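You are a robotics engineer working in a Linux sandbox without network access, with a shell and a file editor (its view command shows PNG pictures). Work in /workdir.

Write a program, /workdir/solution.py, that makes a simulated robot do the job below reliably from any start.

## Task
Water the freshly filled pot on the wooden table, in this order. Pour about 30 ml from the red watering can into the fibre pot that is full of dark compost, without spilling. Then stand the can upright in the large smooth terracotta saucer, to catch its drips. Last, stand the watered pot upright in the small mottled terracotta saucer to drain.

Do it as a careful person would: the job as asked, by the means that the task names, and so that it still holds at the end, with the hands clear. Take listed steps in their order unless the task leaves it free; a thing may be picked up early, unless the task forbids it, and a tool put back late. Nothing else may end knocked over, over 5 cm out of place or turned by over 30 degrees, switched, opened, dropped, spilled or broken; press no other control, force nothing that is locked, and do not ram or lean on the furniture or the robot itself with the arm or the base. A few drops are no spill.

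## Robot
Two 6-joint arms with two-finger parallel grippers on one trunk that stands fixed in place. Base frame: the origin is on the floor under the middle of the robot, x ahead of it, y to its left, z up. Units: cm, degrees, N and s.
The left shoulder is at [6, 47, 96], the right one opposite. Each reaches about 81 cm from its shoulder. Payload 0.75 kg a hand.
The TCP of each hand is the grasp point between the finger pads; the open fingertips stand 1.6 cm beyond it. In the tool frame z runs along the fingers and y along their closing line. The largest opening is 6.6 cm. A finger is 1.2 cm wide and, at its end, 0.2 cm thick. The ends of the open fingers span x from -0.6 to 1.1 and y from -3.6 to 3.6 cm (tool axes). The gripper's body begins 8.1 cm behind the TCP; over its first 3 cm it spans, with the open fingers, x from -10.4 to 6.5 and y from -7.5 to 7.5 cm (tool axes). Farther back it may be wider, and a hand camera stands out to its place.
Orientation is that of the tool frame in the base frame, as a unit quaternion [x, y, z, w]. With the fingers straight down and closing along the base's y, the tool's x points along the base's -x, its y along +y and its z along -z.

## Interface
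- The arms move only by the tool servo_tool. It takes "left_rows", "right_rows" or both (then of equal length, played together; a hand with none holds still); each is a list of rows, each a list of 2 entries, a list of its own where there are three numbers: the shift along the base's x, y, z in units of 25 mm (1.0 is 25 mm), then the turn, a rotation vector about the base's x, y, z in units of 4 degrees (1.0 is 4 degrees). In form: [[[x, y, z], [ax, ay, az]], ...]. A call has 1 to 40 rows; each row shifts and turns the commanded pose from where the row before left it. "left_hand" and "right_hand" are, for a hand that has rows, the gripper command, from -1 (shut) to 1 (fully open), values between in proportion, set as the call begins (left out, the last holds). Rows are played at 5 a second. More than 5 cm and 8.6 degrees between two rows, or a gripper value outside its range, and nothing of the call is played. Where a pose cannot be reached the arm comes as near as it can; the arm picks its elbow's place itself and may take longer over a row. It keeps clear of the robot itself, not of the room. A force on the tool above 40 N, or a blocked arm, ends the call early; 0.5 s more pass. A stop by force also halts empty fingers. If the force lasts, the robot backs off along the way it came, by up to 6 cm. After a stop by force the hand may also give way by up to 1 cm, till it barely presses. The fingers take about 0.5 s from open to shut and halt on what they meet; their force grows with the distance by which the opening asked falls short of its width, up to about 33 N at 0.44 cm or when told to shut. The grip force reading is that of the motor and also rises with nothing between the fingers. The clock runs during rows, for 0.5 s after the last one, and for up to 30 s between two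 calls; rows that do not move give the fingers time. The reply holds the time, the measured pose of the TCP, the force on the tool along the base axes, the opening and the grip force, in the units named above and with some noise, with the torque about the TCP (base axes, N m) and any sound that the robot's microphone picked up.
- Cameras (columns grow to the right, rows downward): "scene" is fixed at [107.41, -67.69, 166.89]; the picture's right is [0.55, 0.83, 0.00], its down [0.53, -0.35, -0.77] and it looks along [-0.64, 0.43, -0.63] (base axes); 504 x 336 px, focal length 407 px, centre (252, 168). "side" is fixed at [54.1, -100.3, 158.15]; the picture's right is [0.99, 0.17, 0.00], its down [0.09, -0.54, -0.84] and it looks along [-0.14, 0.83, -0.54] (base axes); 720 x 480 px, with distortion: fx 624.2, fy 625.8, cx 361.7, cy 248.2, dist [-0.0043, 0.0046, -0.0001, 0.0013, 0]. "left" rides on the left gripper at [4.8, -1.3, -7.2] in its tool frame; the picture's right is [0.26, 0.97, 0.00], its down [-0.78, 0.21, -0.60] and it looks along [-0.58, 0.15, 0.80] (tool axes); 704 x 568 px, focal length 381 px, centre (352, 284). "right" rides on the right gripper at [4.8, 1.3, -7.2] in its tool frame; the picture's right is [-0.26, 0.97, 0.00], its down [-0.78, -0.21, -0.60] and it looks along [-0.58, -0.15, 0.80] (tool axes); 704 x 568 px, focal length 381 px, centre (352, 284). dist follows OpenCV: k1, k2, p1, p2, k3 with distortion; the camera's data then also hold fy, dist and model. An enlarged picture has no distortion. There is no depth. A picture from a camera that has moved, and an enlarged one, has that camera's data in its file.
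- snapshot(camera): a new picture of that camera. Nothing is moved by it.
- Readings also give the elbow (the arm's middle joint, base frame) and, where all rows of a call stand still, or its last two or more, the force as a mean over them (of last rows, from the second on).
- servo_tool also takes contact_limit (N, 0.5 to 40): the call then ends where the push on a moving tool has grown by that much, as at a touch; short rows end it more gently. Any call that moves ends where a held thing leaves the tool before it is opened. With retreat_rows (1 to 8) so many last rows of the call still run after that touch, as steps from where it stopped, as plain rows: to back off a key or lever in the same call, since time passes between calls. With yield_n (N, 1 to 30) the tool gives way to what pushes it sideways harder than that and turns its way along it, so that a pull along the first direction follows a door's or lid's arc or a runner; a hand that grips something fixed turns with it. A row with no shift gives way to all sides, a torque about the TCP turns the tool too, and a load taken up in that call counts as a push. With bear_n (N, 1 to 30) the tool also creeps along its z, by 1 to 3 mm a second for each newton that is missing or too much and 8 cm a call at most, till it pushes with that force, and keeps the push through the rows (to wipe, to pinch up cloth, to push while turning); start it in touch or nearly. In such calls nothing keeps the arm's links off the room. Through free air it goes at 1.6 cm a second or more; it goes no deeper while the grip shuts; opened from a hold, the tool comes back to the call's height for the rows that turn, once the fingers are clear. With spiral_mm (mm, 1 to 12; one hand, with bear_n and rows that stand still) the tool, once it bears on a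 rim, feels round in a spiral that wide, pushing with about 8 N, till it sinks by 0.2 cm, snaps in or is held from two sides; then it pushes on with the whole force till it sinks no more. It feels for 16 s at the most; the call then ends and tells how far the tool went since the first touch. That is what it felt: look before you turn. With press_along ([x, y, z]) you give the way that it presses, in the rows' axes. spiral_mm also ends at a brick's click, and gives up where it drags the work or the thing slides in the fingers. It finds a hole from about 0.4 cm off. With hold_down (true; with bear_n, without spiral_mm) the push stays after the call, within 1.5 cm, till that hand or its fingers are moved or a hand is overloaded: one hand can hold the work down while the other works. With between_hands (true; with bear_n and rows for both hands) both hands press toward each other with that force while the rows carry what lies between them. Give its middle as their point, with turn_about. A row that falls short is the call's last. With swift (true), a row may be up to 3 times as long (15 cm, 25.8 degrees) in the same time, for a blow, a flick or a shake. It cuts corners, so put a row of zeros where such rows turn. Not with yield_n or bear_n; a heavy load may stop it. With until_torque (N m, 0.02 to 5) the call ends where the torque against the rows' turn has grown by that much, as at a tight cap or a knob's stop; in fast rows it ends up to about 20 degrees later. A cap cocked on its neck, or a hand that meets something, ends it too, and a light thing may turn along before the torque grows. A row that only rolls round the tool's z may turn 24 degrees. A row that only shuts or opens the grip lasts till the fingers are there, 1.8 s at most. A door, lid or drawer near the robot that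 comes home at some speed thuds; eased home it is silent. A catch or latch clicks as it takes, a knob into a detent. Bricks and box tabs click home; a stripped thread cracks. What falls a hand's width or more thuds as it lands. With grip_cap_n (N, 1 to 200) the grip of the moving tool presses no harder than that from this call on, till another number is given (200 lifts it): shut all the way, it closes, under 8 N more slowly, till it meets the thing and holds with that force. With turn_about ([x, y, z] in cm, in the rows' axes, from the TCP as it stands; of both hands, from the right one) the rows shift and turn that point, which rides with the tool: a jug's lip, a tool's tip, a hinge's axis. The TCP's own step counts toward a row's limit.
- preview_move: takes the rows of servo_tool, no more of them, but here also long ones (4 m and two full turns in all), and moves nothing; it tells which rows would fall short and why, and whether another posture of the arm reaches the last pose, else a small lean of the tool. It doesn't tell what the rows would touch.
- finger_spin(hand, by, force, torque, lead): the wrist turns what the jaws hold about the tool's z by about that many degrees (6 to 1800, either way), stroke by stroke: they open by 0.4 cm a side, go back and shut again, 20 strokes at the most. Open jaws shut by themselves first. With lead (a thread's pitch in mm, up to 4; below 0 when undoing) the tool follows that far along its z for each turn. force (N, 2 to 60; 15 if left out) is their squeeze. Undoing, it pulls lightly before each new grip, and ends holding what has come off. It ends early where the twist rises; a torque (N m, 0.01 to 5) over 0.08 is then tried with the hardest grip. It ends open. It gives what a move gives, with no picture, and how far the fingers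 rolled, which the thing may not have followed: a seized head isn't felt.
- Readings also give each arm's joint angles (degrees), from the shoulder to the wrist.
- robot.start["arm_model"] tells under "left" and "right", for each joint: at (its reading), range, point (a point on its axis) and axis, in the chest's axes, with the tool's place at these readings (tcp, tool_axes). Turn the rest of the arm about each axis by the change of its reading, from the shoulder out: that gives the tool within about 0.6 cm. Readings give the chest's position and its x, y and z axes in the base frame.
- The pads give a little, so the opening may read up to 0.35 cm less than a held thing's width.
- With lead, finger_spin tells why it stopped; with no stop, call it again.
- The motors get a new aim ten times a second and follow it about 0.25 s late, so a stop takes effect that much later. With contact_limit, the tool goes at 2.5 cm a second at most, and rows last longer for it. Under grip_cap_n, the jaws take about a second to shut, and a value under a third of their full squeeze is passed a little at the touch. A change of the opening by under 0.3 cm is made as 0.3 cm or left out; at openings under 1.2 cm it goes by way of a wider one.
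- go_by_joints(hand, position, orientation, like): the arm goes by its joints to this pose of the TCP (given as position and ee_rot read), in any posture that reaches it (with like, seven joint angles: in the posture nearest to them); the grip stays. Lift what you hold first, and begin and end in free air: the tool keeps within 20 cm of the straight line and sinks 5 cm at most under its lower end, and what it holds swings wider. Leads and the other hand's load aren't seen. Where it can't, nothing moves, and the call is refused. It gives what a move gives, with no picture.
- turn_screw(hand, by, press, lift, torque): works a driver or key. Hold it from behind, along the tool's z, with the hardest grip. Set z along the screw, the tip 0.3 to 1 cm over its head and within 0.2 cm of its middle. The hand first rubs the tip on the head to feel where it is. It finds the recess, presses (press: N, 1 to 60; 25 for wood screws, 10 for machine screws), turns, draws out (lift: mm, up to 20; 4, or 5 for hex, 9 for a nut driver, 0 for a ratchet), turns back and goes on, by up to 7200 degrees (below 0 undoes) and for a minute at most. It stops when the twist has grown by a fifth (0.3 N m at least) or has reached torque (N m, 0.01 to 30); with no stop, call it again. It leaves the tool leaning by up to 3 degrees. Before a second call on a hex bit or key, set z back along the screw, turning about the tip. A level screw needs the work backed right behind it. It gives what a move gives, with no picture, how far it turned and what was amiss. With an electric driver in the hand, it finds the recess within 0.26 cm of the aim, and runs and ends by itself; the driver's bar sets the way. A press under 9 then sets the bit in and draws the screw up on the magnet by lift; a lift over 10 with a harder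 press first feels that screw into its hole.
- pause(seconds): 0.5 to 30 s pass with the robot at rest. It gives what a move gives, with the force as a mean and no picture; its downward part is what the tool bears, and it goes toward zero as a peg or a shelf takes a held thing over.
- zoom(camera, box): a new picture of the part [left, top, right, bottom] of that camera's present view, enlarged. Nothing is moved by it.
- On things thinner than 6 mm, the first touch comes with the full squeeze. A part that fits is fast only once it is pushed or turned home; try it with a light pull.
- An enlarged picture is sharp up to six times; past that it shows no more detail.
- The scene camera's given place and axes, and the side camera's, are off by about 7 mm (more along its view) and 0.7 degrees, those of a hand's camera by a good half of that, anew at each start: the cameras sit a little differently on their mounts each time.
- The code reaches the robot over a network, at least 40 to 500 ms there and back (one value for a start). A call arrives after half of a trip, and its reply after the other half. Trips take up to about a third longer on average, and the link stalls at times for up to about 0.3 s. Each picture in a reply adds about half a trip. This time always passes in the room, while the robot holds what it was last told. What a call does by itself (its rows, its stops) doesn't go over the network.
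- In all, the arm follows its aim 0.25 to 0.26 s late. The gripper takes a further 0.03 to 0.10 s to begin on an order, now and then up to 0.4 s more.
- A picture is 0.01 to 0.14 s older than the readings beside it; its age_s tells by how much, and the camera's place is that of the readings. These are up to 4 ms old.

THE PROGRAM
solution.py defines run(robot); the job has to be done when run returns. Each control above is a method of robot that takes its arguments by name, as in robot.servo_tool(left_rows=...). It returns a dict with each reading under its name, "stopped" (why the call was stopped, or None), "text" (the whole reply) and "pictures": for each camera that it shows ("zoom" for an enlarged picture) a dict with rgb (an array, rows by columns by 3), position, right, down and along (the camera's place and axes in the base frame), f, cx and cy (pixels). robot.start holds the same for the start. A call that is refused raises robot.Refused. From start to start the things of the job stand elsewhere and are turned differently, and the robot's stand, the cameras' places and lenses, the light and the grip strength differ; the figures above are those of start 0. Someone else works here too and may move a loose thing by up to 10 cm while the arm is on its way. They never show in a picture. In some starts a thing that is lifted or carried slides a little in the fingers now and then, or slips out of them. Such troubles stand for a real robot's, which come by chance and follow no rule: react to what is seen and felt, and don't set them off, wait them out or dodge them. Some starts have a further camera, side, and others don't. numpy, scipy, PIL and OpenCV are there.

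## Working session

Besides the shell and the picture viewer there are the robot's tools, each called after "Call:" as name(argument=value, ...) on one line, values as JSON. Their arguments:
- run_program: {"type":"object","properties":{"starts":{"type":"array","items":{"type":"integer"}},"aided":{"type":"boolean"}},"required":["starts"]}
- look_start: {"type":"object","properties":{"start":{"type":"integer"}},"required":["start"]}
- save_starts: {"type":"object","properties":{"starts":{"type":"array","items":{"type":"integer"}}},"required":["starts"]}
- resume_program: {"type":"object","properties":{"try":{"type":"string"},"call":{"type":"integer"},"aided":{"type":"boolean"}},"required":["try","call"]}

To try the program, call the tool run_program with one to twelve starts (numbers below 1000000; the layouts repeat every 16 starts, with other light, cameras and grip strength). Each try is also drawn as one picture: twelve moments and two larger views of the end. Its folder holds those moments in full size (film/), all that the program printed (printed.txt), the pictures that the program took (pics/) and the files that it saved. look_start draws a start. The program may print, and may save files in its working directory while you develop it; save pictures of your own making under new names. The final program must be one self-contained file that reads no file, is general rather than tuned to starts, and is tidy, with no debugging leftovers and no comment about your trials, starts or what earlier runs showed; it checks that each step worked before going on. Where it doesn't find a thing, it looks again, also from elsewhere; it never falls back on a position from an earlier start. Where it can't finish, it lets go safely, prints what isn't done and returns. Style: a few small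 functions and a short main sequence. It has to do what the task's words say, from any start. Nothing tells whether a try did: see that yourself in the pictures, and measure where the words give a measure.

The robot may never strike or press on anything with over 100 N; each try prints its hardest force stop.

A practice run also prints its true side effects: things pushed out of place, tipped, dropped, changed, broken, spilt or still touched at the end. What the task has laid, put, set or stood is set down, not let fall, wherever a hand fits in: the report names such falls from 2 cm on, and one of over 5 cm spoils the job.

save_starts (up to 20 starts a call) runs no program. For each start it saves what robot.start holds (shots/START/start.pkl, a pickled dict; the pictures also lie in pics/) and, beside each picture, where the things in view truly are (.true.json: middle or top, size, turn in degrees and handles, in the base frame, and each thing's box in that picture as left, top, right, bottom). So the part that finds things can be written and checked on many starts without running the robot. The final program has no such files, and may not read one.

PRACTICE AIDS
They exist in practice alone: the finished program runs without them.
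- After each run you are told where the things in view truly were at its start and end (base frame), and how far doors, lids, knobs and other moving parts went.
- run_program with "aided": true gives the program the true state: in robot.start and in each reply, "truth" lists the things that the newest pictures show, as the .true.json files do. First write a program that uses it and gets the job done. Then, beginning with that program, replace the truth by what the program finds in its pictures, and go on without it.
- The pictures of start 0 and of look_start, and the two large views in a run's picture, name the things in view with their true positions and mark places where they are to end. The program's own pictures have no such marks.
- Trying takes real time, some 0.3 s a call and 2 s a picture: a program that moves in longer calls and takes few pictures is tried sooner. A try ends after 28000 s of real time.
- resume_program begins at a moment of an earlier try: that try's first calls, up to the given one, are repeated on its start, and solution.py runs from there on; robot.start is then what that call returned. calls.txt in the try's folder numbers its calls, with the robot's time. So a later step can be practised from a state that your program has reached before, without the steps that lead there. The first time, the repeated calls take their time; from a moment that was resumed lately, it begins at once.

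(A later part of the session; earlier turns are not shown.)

Call:
run_program(starts=[188,189,190,191,192,193,194,197,198,200,201,203])

```text
start 188: the program ran to its end; ended at 262 s after 139 calls; force stops 0; side effects: none; picture: runs/035_start188/film.png
truly, at the start (base frame, cm): small watering can middle [57.0, -25.3, 93.3], turned 90.0 degrees; filled fibre pot middle [53.7, 5.4, 89.5], turned 136.0 degrees; plant saucer middle [42.8, -19.7, 86.4], turned 7.0 degrees; plant saucer middle [53.8, 24.2, 86.0], turned 85.0 degrees; plant mister trigger middle [42.3, -89.5, 103.0], turned to -0.0 degrees (shut 0.0, open 20.0); wooden plant label middle [42.9, 19.6, 85.7], turned 165.0 degrees; wooden plant label middle [43.0, 19.6, 85.5], turned 165.0 degrees; wooden plant label middle [42.9, 19.6, 85.3], turned 165.0 degrees; wooden plant label middle [42.9, 19.6, 85.1], turned 166.0 degrees; plant mister middle [45.0, -88.0, 96.2], turned 30.0 degrees; wooden pot tamper middle [42.0, 35.0, 88.3], turned 90.0 degrees; bamboo tray middle [56.6, 5.4, 86.1], turned 92.0 degrees
truly, at the end (base frame, cm): small watering can middle [46.5, -21.5, 94.1], turned 155.0 degrees; filled fibre pot middle [53.5, 24.6, 88.5], turned 150.0 degrees; plant saucer middle [42.8, -19.7, 86.4], turned 7.0 degrees; plant saucer middle [53.8, 24.2, 86.0], turned 84.0 degrees; wooden pot tamper middle [42.0, 35.0, 88.3], turned 90.0 degrees; empty fibre pot middle [42.5, 45.0, 87.9], turned 150.0 degrees; kitchen roll middle [46.0, 61.0, 96.5], turned 90.0 degrees; wooden plant label middle [42.9, 19.6, 85.7], turned 165.0 degrees; wooden plant label middle [43.0, 19.6, 85.5], turned 165.0 degrees; wooden plant label middle [42.9, 19.6, 85.3],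 turned 165.0 degrees; wooden plant label middle [42.9, 19.6, 85.1], turned 166.0 degrees; lid middle [56.5, 52.5, 90.6], turned 90.0 degrees; jar of coriander seed middle [56.5, 52.5, 87.9], turned 90.0 degrees; steel seed scoop middle [60.5, 33.5, 85.4], turned -5.0 degrees; empty fibre pot middle [66.5, -40.0, 87.9], turned 130.0 degrees
truly, parts that move: plant mister trigger turns from 0 (shut) to 20 (open) degrees: -0 at the start, -0 to -0 on the way, -0 at the end
 262.0 Done: 28 ml poured, and the can and the pot stand in their saucers.

start 189: the program ran to its end; ended at 286 s after 178 calls; force stops 0; side effects: none; picture: runs/035_start189/film.png
truly, at the start (base frame, cm): small watering can middle [62.0, -25.3, 93.3], turned 90.0 degrees; filled fibre pot middle [58.7, 5.4, 89.5], turned 136.0 degrees; plant saucer middle [48.8, -22.6, 86.4], turned -1.0 degrees; plant saucer middle [60.0, 23.0, 86.0], turned 90.0 degrees; plant mister trigger middle [47.3, -89.5, 103.0], turned to -0.0 degrees (shut 0.0, open 20.0); wooden plant label middle [47.9, 19.6, 85.7], turned 165.0 degrees; wooden plant label middle [48.0, 19.6, 85.5], turned 165.0 degrees; wooden plant label middle [47.9, 19.6, 85.3], turned 165.0 degrees; wooden plant label middle [47.9, 19.6, 85.1], turned 166.0 degrees; plant mister middle [50.0, -88.0, 96.2], turned 30.0 degrees; wooden pot tamper middle [47.0, 35.0, 88.3], turned 90.0 degrees; bamboo tray middle [61.6, 5.4, 86.1], turned 92.0 degrees
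truly, at the end (base frame, cm): small watering can middle [52.6, -24.9, 94.1], turned 152.0 degrees; filled fibre pot middle [59.5, 22.8, 88.5], turned 167.0 degrees; plant saucer middle [48.8, -22.6, 86.4], turned -1.0 degrees; plant saucer middle [60.0, 23.0, 86.0], turned 90.0 degrees; wooden pot tamper middle [47.0, 35.0, 88.3], turned 90.0 degrees; empty fibre pot middle [47.5, 45.0, 87.9], turned 150.0 degrees; wooden plant label middle [47.9, 19.6, 85.7], turned 165.0 degrees; wooden plant label middle [48.0, 19.6, 85.5], turned 165.0 degrees; wooden plant label middle [47.9, 19.6, 85.3], turned 165.0 degrees; wooden plant label middle [47.9, 19.6, 85.1], turned 166.0 degrees; lid middle [61.5, 52.5, 90.6], turned 90.0 degrees; jar of coriander seed middle [61.5, 52.5, 87.9], turned 90.0 degrees; steel seed scoop middle [65.5, 33.5, 85.4], turned -5.0 degrees
truly, parts that move: plant mister trigger turns from 0 (shut) to 20 (open) degrees: -0 at the start, -0 to -0 on the way, -0 at the end
 286.5 Done: 30 ml poured, and the can and the pot stand in their saucers.

start 190: the program ran to its end; ended at 288 s after 145 calls; force stops 0; side effects: none; picture: runs/035_start190/film.png
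truly, at the start (base frame, cm): small watering can middle [62.0, -30.3, 93.3], turned 90.0 degrees; filled fibre pot middle [58.7, 0.4, 89.5], turned 136.0 degrees; plant saucer middle [46.1, -30.6, 86.4], turned -96.0 degrees; plant saucer middle [61.5, 19.9, 86.0], turned 97.0 degrees; wooden plant label middle [47.9, 14.6, 85.7], turned 165.0 degrees; wooden plant label middle [48.0, 14.6, 85.5], turned 165.0 degrees; wooden plant label middle [47.9, 14.6, 85.3], turned 165.0 degrees; wooden plant label middle [47.9, 14.6, 85.1], turned 166.0 degrees; plant mister trigger middle [47.3, -94.5, 103.0], turned to -0.0 degrees (shut 0.0, open 20.0); wooden pot tamper middle [47.0, 30.0, 88.3], turned 90.0 degrees; plant mister middle [50.0, -93.0, 96.2], turned 30.0 degrees; empty fibre pot middle [47.5, 40.0, 87.9], turned 150.0 degrees
truly, at the end (base frame, cm): small watering can middle [49.8, -33.1, 94.1], turned 148.0 degrees; filled fibre pot middle [61.3, 19.9, 88.5], turned 137.0 degrees; plant saucer middle [46.1, -30.6, 86.4], turned -96.0 degrees; plant saucer middle [61.5, 19.9, 86.0], turned 97.0 degrees; empty fibre pot middle [47.5, 40.0, 87.9], turned 150.0 degrees; kitchen roll middle [51.0, 56.0, 96.5], turned 90.0 degrees; wooden pot tamper middle [47.0, 30.0, 88.3], turned 90.0 degrees; lid middle [61.5, 47.5, 90.6], turned 90.0 degrees; wooden plant label middle [47.9, 14.6, 85.7], turned 165.0 degrees; wooden plant label middle [48.0, 14.6, 85.5], turned 165.0 degrees; wooden plant label middle [47.9, 14.6, 85.3], turned 165.0 degrees; wooden plant label middle [47.9, 14.6, 85.1], turned 166.0 degrees; jar of coriander seed middle [61.5, 47.5, 87.9], turned 90.0 degrees
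truly, parts that move: plant mister trigger turns from 0 (shut) to 20 (open) degrees: -0 at the start, -0 to -0 on the way, -0 at the end
 288.2 Done: 31 ml poured, and the can and the pot stand in their saucers.

start 191: the program ran to its end; ended at 296 s after 170 calls; force stops 0; side effects: none; picture: runs/035_start191/film.png
truly, at the start (base frame, cm): small watering can middle [63.2, -20.8, 93.3], turned -66.0 degrees; filled fibre pot middle [53.7, 5.4, 89.5], turned 136.0 degrees; plant saucer middle [40.4, -28.5, 86.4], turned -90.0 degrees; plant saucer middle [56.2, 24.2, 86.0], turned -172.0 degrees; wooden plant label middle [42.9, 19.6, 85.7], turned 165.0 degrees; wooden plant label middle [43.0, 19.6, 85.5], turned 165.0 degrees; wooden plant label middle [42.9, 19.6, 85.3], turned 165.0 degrees; wooden plant label middle [42.9, 19.6, 85.1], turned 166.0 degrees; plant mister middle [45.0, -88.0, 96.2], turned 30.0 degrees; wooden pot tamper middle [42.0, 35.0, 88.3], turned 90.0 degrees; bamboo tray middle [56.6, 5.4, 86.1], turned 92.0 degrees; empty fibre pot middle [42.5, 45.0, 87.9], turned 150.0 degrees
truly, at the end (base frame, cm): small watering can middle [36.3, -27.4, 94.1], turned -15.0 degrees; filled fibre pot middle [55.8, 24.3, 88.5], turned 150.0 degrees; plant saucer middle [40.4, -28.5, 86.4], turned -90.0 degrees; plant saucer middle [56.2, 24.2, 86.0], turned -172.0 degrees; wooden pot tamper middle [42.0, 35.0, 88.3], turned 90.0 degrees; empty fibre pot middle [42.5, 45.0, 87.9], turned 150.0 degrees; kitchen roll middle [46.0, 61.0, 96.5], turned 90.0 degrees; wooden plant label middle [42.9, 19.6, 85.7], turned 165.0 degrees; wooden plant label middle [43.0, 19.6, 85.5], turned 165.0 degrees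; wooden plant label middle [42.9, 19.6, 85.3], turned 165.0 degrees; lid middle [56.5, 52.5, 90.6], turned 90.0 degrees; wooden plant label middle [42.9, 19.6, 85.1], turned 166.0 degrees; jar of coriander seed middle [56.5, 52.5, 87.9], turned 90.0 degrees; steel seed scoop middle [60.5, 33.5, 85.4], turned -5.0 degrees; empty fibre pot middle [66.5, -40.0, 87.9], turned 130.0 degrees
 296.1 Done: 32 ml poured, and the can and the pot stand in their saucers.

start 192: the program ran to its end; ended at 277 s after 163 calls; force stops 0; side effects: none; picture: runs/035_start192/film.png
truly, at the start (base frame, cm): small watering can middle [66.8, -15.3, 93.3], turned -114.0 degrees; filled fibre pot middle [58.7, 10.4, 89.5], turned 136.0 degrees; plant saucer middle [46.1, -28.2, 86.4], turned -178.0 degrees; plant saucer middle [58.6, 27.7, 86.0], turned -180.0 degrees; plant mister trigger middle [47.3, -84.5, 103.0], turned to -0.0 degrees (shut 0.0, open 20.0); plant mister middle [50.0, -83.0, 96.2], turned 30.0 degrees; wooden plant label middle [47.9, 24.6, 85.7], turned 165.0 degrees; wooden plant label middle [48.0, 24.6, 85.5], turned 165.0 degrees; wooden plant label middle [47.9, 24.6, 85.3], turned 165.0 degrees; wooden plant label middle [47.9, 24.6, 85.1], turned 166.0 degrees; wooden pot tamper middle [47.0, 40.0, 88.3], turned 90.0 degrees
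truly, at the end (base frame, cm): small watering can middle [46.1, -23.9, 94.1], turned -85.0 degrees; filled fibre pot middle [58.8, 27.8, 88.5], turned 151.0 degrees; plant saucer middle [46.1, -28.2, 86.4], turned -178.0 degrees; plant saucer middle [58.6, 27.7, 86.0], turned -180.0 degrees; wooden pot tamper middle [47.0, 40.0, 88.3], turned 90.0 degrees; empty fibre pot middle [47.5, 50.0, 87.9], turned 150.0 degrees; wooden plant label middle [47.9, 24.6, 85.7], turned 165.0 degrees; wooden plant label middle [48.0, 24.6, 85.5], turned 165.0 degrees; wooden plant label middle [47.9, 24.6, 85.3], turned 165.0 degrees; wooden plant label middle [47.9, 24.6, 85.1], turned 166.0 degrees; kitchen roll middle [51.0, 66.0, 96.5], turned 90.0 degrees; lid middle [61.5, 57.5, 90.6], turned 90.0 degrees; steel seed scoop middle [65.5, 38.5, 85.4], turned -5.0 degrees
truly, parts that move: plant mister trigger turns from 0 (shut) to 20 (open) degrees: -0 at the start, -0 to -0 on the way, -0 at the end
 276.8 Done: 31 ml poured, and the can and the pot stand in their saucers.

start 193: the program ran to its end; ended at 298 s after 157 calls; force stops 0; side effects: none; picture: runs/035_start193/film.png
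truly, at the start (base frame, cm): small watering can middle [56.5, -13.9, 93.3], turned 107.0 degrees; filled fibre pot middle [48.7, 10.4, 89.5], turned 136.0 degrees; plant saucer middle [38.4, -19.8, 86.4], turned 90.0 degrees; plant saucer middle [51.5, 29.1, 86.0], turned -3.0 degrees; plant mister trigger middle [37.3, -84.5, 103.0], turned to -0.0 degrees (shut 0.0, open 20.0); wooden plant label middle [37.9, 24.6, 85.7], turned 165.0 degrees; wooden plant label middle [38.0, 24.6, 85.5], turned 165.0 degrees; wooden plant label middle [37.9, 24.6, 85.3], turned 165.0 degrees; wooden plant label middle [37.9, 24.6, 85.1], turned 166.0 degrees; plant mister middle [40.0, -83.0, 96.2], turned 30.0 degrees; wooden pot tamper middle [37.0, 40.0, 88.3], turned 90.0 degrees; bamboo tray middle [51.6, 10.4, 86.1], turned 92.0 degrees; empty fibre pot middle [37.5, 50.0, 87.9], turned 150.0 degrees; steel seed scoop middle [55.5, 38.5, 85.4], turned -5.0 degrees; bowl of vermiculite middle [57.0, -80.0, 87.5], turned 90.0 degrees
truly, at the end (base frame, cm): small watering can middle [42.7, -20.3, 94.1], turned 174.0 degrees; filled fibre pot middle [51.2, 28.7, 88.5], turned 165.0 degrees; plant saucer middle [38.4, -19.8, 86.4], turned 90.0 degrees; plant saucer middle [51.5, 29.1, 86.0], turned -3.0 degrees; wooden pot tamper middle [37.0, 40.0, 88.3], turned 90.0 degrees; empty fibre pot middle [37.5, 50.0, 87.9], turned 150.0 degrees; wooden plant label middle [37.9, 24.6, 85.7], turned 165.0 degrees; kitchen roll middle [41.0, 66.0, 96.5], turned 90.0 degrees; lid middle [51.5, 57.5, 90.6], turned 90.0 degrees; steel seed scoop middle [55.5, 38.5, 85.4], turned -5.0 degrees; empty fibre pot middle [61.5, -35.0, 87.9], turned 130.0 degrees; jar of coriander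 seed middle [51.5, 57.5, 87.9], turned 90.0 degrees; plant label marked coriander middle [61.0, 50.0, 85.1], turned 102.0 degrees; bamboo tray middle [51.6, 10.4, 86.1], turned 92.0 degrees
truly, parts that move: plant mister trigger turns from 0 (shut) to 20 (open) degrees: -0 at the start, -0 to -0 on the way, -0 at the end
 297.6 Done: 30 ml poured, and the can and the pot stand in their saucers.

start 194: the program ran to its end; ended at 267 s after 148 calls; force stops 0; side effects: none; picture: runs/035_start194/film.png
truly, at the start (base frame, cm): small watering can middle [66.9, -24.9, 93.3], turned -85.0 degrees; filled fibre pot middle [53.7, 0.5, 89.5], turned 136.0 degrees; plant saucer middle [42.4, -20.1, 86.4], turned 164.0 degrees; plant saucer middle [57.3, 19.3, 86.0], turned -164.0 degrees; wooden plant label middle [42.9, 14.6, 85.7], turned 165.0 degrees; wooden plant label middle [43.0, 14.6, 85.5], turned 165.0 degrees; wooden plant label middle [42.9, 14.6, 85.3], turned 165.0 degrees; wooden plant label middle [42.9, 14.6, 85.1], turned 166.0 degrees; plant mister trigger middle [42.4, -94.5, 103.0], turned to -0.0 degrees (shut 0.0, open 20.0); wooden pot tamper middle [42.0, 30.0, 88.3], turned 90.0 degrees; plant mister middle [45.0, -93.0, 96.2], turned 30.0 degrees; bamboo tray middle [56.6, 0.5, 86.1], turned 92.0 degrees; empty fibre pot middle [42.5, 40.0, 87.9], turned 150.0 degrees
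truly, at the end (base frame, cm): small watering can middle [38.4, -19.5, 94.1], turned -12.0 degrees; filled fibre pot middle [57.4, 19.5, 88.5], turned 152.0 degrees; plant saucer middle [42.4, -20.1, 86.4], turned 164.0 degrees; plant saucer middle [57.3, 19.3, 86.0], turned -164.0 degrees; kitchen roll middle [46.0, 56.0, 96.5], turned 90.0 degrees; empty fibre pot middle [42.5, 40.0, 87.9], turned 150.0 degrees; wooden pot tamper middle [42.0, 30.0, 88.3], turned 90.0 degrees; lid middle [56.5, 47.5, 90.6], turned 90.0 degrees; jar of coriander seed middle [56.5, 47.5, 87.9], turned 90.0 degrees; wooden plant label middle [42.9, 14.6, 85.7], turned 165.0 degrees; steel seed scoop middle [60.5, 28.5, 85.4], turned -5.0 degrees
truly, parts that move: plant mister trigger turns from 0 (shut) to 20 (open) degrees: -0 at the start, -0 to -0 on the way, -0 at the end
 266.9 Done: 37 ml poured, and the can and the pot stand in their saucers.

start 197: the program ran to its end; ended at 292 s after 149 calls; force stops 0; side effects: none; picture: runs/035_start197/film.png
truly, at the start (base frame, cm): small watering can middle [60.1, -20.5, 93.3], turned 103.0 degrees; filled fibre pot middle [53.7, 5.4, 89.5], turned 136.0 degrees; plant saucer middle [42.6, -13.9, 86.4], turned 175.0 degrees; plant saucer middle [55.0, 23.0, 86.0], turned 90.0 degrees; plant mister trigger middle [42.3, -89.5, 103.0], turned to -0.0 degrees (shut 0.0, open 20.0); plant mister middle [45.0, -88.0, 96.2], turned 30.0 degrees; wooden plant label middle [42.9, 19.6, 85.7], turned 165.0 degrees; wooden plant label middle [43.0, 19.6, 85.5], turned 165.0 degrees; wooden plant label middle [42.9, 19.6, 85.3], turned 165.0 degrees; wooden plant label middle [42.9, 19.6, 85.1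], turned 166.0 degrees; wooden pot tamper middle [42.0, 35.0, 88.3], turned 90.0 degrees; bamboo tray middle [56.6, 5.4, 86.1], turned 92.0 degrees
truly, at the end (base frame, cm): small watering can middle [47.0, -14.8, 94.1], turned 173.0 degrees; filled fibre pot middle [54.9, 23.5, 88.5], turned 137.0 degrees; plant saucer middle [42.6, -13.9, 86.4], turned 176.0 degrees; plant saucer middle [55.0, 23.0, 86.0], turned 90.0 degrees; wooden pot tamper middle [42.0, 35.0, 88.3], turned 90.0 degrees; empty fibre pot middle [42.5, 45.0, 87.9], turned 150.0 degrees; kitchen roll middle [46.0, 61.0, 96.5], turned 90.0 degrees; wooden plant label middle [42.9, 19.6, 85.7], turned 165.0 degrees; wooden plant label middle [43.0, 19.6, 85.5], turned 165.0 degrees; wooden plant label middle [42.9, 19.6, 85.3], turned 165.0 degrees; wooden plant label middle [42.9, 19.6, 85.1], turned 166.0 degrees; lid middle [56.5, 52.5, 90.6], turned 90.0 degrees; jar of coriander seed middle [56.5, 52.5, 87.9], turned 90.0 degrees; steel seed scoop middle [60.5, 33.5, 85.4], turned -5.0 degrees; empty fibre pot middle [66.5, -40.0, 87.9], turned 130.0 degrees
truly, parts that move: plant mister trigger turns from 0 (shut) to 20 (open) degrees: -0 at the start, -0 to -0 on the way, -0 at the end
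 291.5 Done: 29 ml poured, and the can and the pot stand in their saucers.

start 198: the program ran to its end; ended at 262 s after 152 calls; force stops 0; side effects: none; picture: runs/035_start198/film.png
truly, at the start (base frame, cm): small watering can middle [62.0, -30.3, 93.3], turned 90.0 degrees; filled fibre pot middle [58.7, 0.4, 89.5], turned 136.0 degrees; plant saucer middle [46.5, -32.6, 86.4], turned 176.0 degrees; plant saucer middle [64.1, 18.8, 86.0], turned -156.0 degrees; wooden plant label middle [47.9, 14.6, 85.7], turned 165.0 degrees; wooden plant label middle [48.0, 14.6, 85.5], turned 165.0 degrees; wooden plant label middle [47.9, 14.6, 85.3], turned 165.0 degrees; wooden plant label middle [47.9, 14.6, 85.1], turned 166.0 degrees; plant mister trigger middle [47.3, -94.5, 103.0], turned to -0.0 degrees (shut 0.0, open 20.0); wooden pot tamper middle [47.0, 30.0, 88.3], turned 90.0 degrees; plant mister middle [50.0, -93.0, 96.2], turned 30.0 degrees; bamboo tray middle [61.6, 0.4, 86.1], turned 92.0 degrees
truly, at the end (base frame, cm): small watering can middle [50.0, -35.5, 94.1], turned 144.0 degrees; filled fibre pot middle [63.8, 18.5, 88.5], turned 134.0 degrees; plant saucer middle [46.5, -32.6, 86.4], turned 176.0 degrees; plant saucer middle [64.1, 18.8, 86.0], turned -156.0 degrees; empty fibre pot middle [47.5, 40.0, 87.9], turned 150.0 degrees; wooden pot tamper middle [47.0, 30.0, 88.3], turned 90.0 degrees; wooden plant label middle [47.9, 14.6, 85.7], turned 165.0 degrees; wooden plant label middle [48.0, 14.6, 85.5], turned 165.0 degrees; wooden plant label middle [47.9, 14.6, 85.3], turned 165.0 degrees; wooden plant label middle [47.9, 14.6, 85.1], turned 166.0 degrees
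truly, parts that move: plant mister trigger turns from 0 (shut) to 20 (open) degrees: -0 at the start, -0 to -0 on the way, -0 at the end
 262.1 Done: 29 ml poured, and the can and the pot stand in their saucers.

start 200: the program ran to its end; ended at 312 s after 170 calls; force stops 0; side effects: none; picture: runs/035_start200/film.png
truly, at the start (base frame, cm): small watering can middle [52.0, -20.3, 93.3], turned 90.0 degrees; filled fibre pot middle [48.7, 10.4, 89.5], turned 136.0 degrees; plant saucer middle [38.8, -8.9, 86.4], turned 0.0 degrees; plant saucer middle [53.7, 28.2, 86.0], turned -6.0 degrees; wooden plant label middle [37.9, 24.6, 85.7], turned 165.0 degrees; wooden plant label middle [38.0, 24.6, 85.5], turned 165.0 degrees; wooden plant label middle [37.9, 24.6, 85.3], turned 165.0 degrees; wooden plant label middle [37.9, 24.6, 85.1], turned 166.0 degrees; wooden pot tamper middle [37.0, 40.0, 88.3], turned 90.0 degrees; bamboo tray middle [51.6, 10.4, 86.1], turned 92.0 degrees; empty fibre pot middle [37.5, 50.0, 87.9], turned 150.0 degrees; steel seed scoop middle [55.5, 38.5, 85.4], turned -5.0 degrees
truly, at the end (base frame, cm): small watering can middle [43.0, -8.2, 94.1], turned -164.0 degrees; filled fibre pot middle [53.9, 27.9, 88.5], turned 151.0 degrees; plant saucer middle [38.8, -8.9, 86.4], turned 0.0 degrees; plant saucer middle [53.7, 28.2, 86.0], turned -6.0 degrees; wooden pot tamper middle [37.0, 40.0, 88.3], turned 90.0 degrees; empty fibre pot middle [37.5, 50.0, 87.9], turned 150.0 degrees; wooden plant label middle [37.9, 24.6, 85.7], turned 165.0 degrees; kitchen roll middle [41.0, 66.0, 96.5], turned 90.0 degrees; lid middle [51.5, 57.5, 90.6], turned 90.0 degrees; steel seed scoop middle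 [55.5, 38.5, 85.4], turned -5.0 degrees; empty fibre pot middle [61.5, -35.0, 87.9], turned 130.0 degrees; jar of coriander seed middle [51.5, 57.5, 87.9], turned 90.0 degrees; plant label marked coriander middle [61.0, 50.0, 85.1], turned 102.0 degrees; bamboo tray middle [51.6, 10.4, 86.1], turned 92.0 degrees
 312.1 Done: 36 ml poured, and the can and the pot stand in their saucers.

start 201: the program ran to its end; ended at 271 s after 163 calls; force stops 0; side effects: none; picture: runs/035_start201/film.png
truly, at the start (base frame, cm): small watering can middle [55.8, -18.8, 93.3], turned -13.0 degrees; filled fibre pot middle [53.7, 0.5, 89.5], turned 136.0 degrees; plant saucer middle [42.4, -35.7, 86.4], turned -100.0 degrees; plant saucer middle [55.0, 18.0, 86.0], turned 90.0 degrees; wooden plant label middle [42.9, 14.6, 85.7], turned 165.0 degrees; wooden plant label middle [43.0, 14.6, 85.5], turned 165.0 degrees; wooden plant label middle [42.9, 14.6, 85.3], turned 165.0 degrees; wooden plant label middle [42.9, 14.6, 85.1], turned 166.0 degrees; wooden pot tamper middle [42.0, 30.0, 88.3], turned 90.0 degrees; bamboo tray middle [56.6, 0.5, 86.1], turned 92.0 degrees; empty fibre pot middle [42.5, 40.0, 87.9], turned 150.0 degrees
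truly, at the end (base frame, cm): small watering can middle [38.5, -33.4, 94.1], turned -31.0 degrees; filled fibre pot middle [55.2, 17.8, 88.5], turned 152.0 degrees; plant saucer middle [42.4, -35.7, 86.4], turned -100.0 degrees; plant saucer middle [55.0, 18.0, 86.0], turned 90.0 degrees; kitchen roll middle [46.0, 56.0, 96.5], turned 90.0 degrees; empty fibre pot middle [42.5, 40.0, 87.9], turned 150.0 degrees; wooden pot tamper middle [42.0, 30.0, 88.3], turned 90.0 degrees; lid middle [56.5, 47.5, 90.6], turned 90.0 degrees; jar of coriander seed middle [56.5, 47.5, 87.9], turned 90.0 degrees; wooden plant label middle [42.9, 14.6, 85.7], turned 165.0 degrees; wooden plant label middle [43.0, 14.6, 85.5], turned 165.0 degrees; wooden plant label middle [42.9, 14.6, 85.3], turned 165.0 degrees; wooden plant label middle [42.9, 14.6, 85.1], turned 166.0 degrees; steel seed scoop middle [60.5, 28.5, 85.4], turned -5.0 degrees
 270.5 Done: 29 ml poured, and the can and the pot stand in their saucers.

start 203: the program ran to its end; ended at 273 s after 164 calls; force stops 0; side effects: none; picture: runs/035_start203/film.png
truly, at the start (base frame, cm): small watering can middle [54.3, -14.9, 93.3], turned -103.0 degrees; filled fibre pot middle [48.7, 10.4, 89.5], turned 136.0 degrees; plant saucer middle [37.2, -19.2, 86.4], turned -85.0 degrees; plant saucer middle [52.5, 28.2, 86.0], turned -101.0 degrees; plant mister middle [40.0, -83.0, 96.2], turned 30.0 degrees; wooden plant label middle [37.9, 24.6, 85.7], turned 165.0 degrees; wooden plant label middle [38.0, 24.6, 85.5], turned 165.0 degrees; wooden plant label middle [37.9, 24.6, 85.3], turned 165.0 degrees; wooden plant label middle [37.9, 24.6, 85.1], turned 166.0 degrees; bamboo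 tray middle [51.6, 10.4, 86.1], turned 92.0 degrees; wooden pot tamper middle [37.0, 40.0, 88.3], turned 90.0 degrees; bowl of vermiculite middle [57.0, -80.0, 87.5], turned 90.0 degrees
truly, at the end (base frame, cm): small watering can middle [35.1, -15.4, 94.1], turned -60.0 degrees; filled fibre pot middle [52.1, 28.3, 88.5], turned 145.0 degrees; plant saucer middle [37.2, -19.2, 86.4], turned -85.0 degrees; plant saucer middle [52.5, 28.2, 86.0], turned -101.0 degrees; wooden pot tamper middle [37.0, 40.0, 88.3], turned 90.0 degrees; empty fibre pot middle [37.5, 50.0, 87.9], turned 150.0 degrees; wooden plant label middle [37.9, 24.6, 85.7], turned 165.0 degrees; wooden plant label middle [38.0, 24.6, 85.5], turned 165.0 degrees; wooden plant label middle [37.9, 24.6, 85.3], turned 165.0 degrees; wooden plant label middle [37.9, 24.6, 85.1], turned 166.0 degrees; kitchen roll middle [41.0, 66.0, 96.5], turned 90.0 degrees; lid middle [51.5, 57.5, 90.6], turned 90.0 degrees; steel seed scoop middle [55.5, 38.5, 85.4], turned -5.0 degrees; empty fibre pot middle [61.5, -35.0, 87.9], turned 130.0 degrees; jar of coriander seed middle [51.5, 57.5, 87.9], turned 90.0 degrees; plant label marked coriander middle [61.0, 50.0, 85.1], turned 102.0 degrees
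  61.8 Setback: the watering can does not show where it should.
 273.1 Done: 32 ml poured, and the can and the pot stand in their saucers.
```

```bash
cd /workdir; ls; wc -l src/*.py; cat mk.sh; ls runs 2>/dev/null | tail; ls -d */ | head -50
```

```text
__pycache__
dev
mk.sh
my
pics
runs
shots
solution.py
src
start0
tab.py
  112 src/a_geo.py
   91 src/b_things.py
  292 src/c_see.py
  203 src/d_arm.py
  178 src/e_plan.py
  443 src/f_job.py
 1319 total
#!/bin/sh
cd /workdir; cat src/*.py > solution.py; [ "$1" = final ] || sed "s/@ONLY@/$1/" dev/dbg.py >> solution.py; python3 -m py_compile solution.py
035_start190
035_start191
035_start192
035_start193
035_start194
035_start197
035_start198
035_start200
035_start201
035_start203
__pycache__/
dev/
my/
pics/
runs/
shots/
src/
start0/
```

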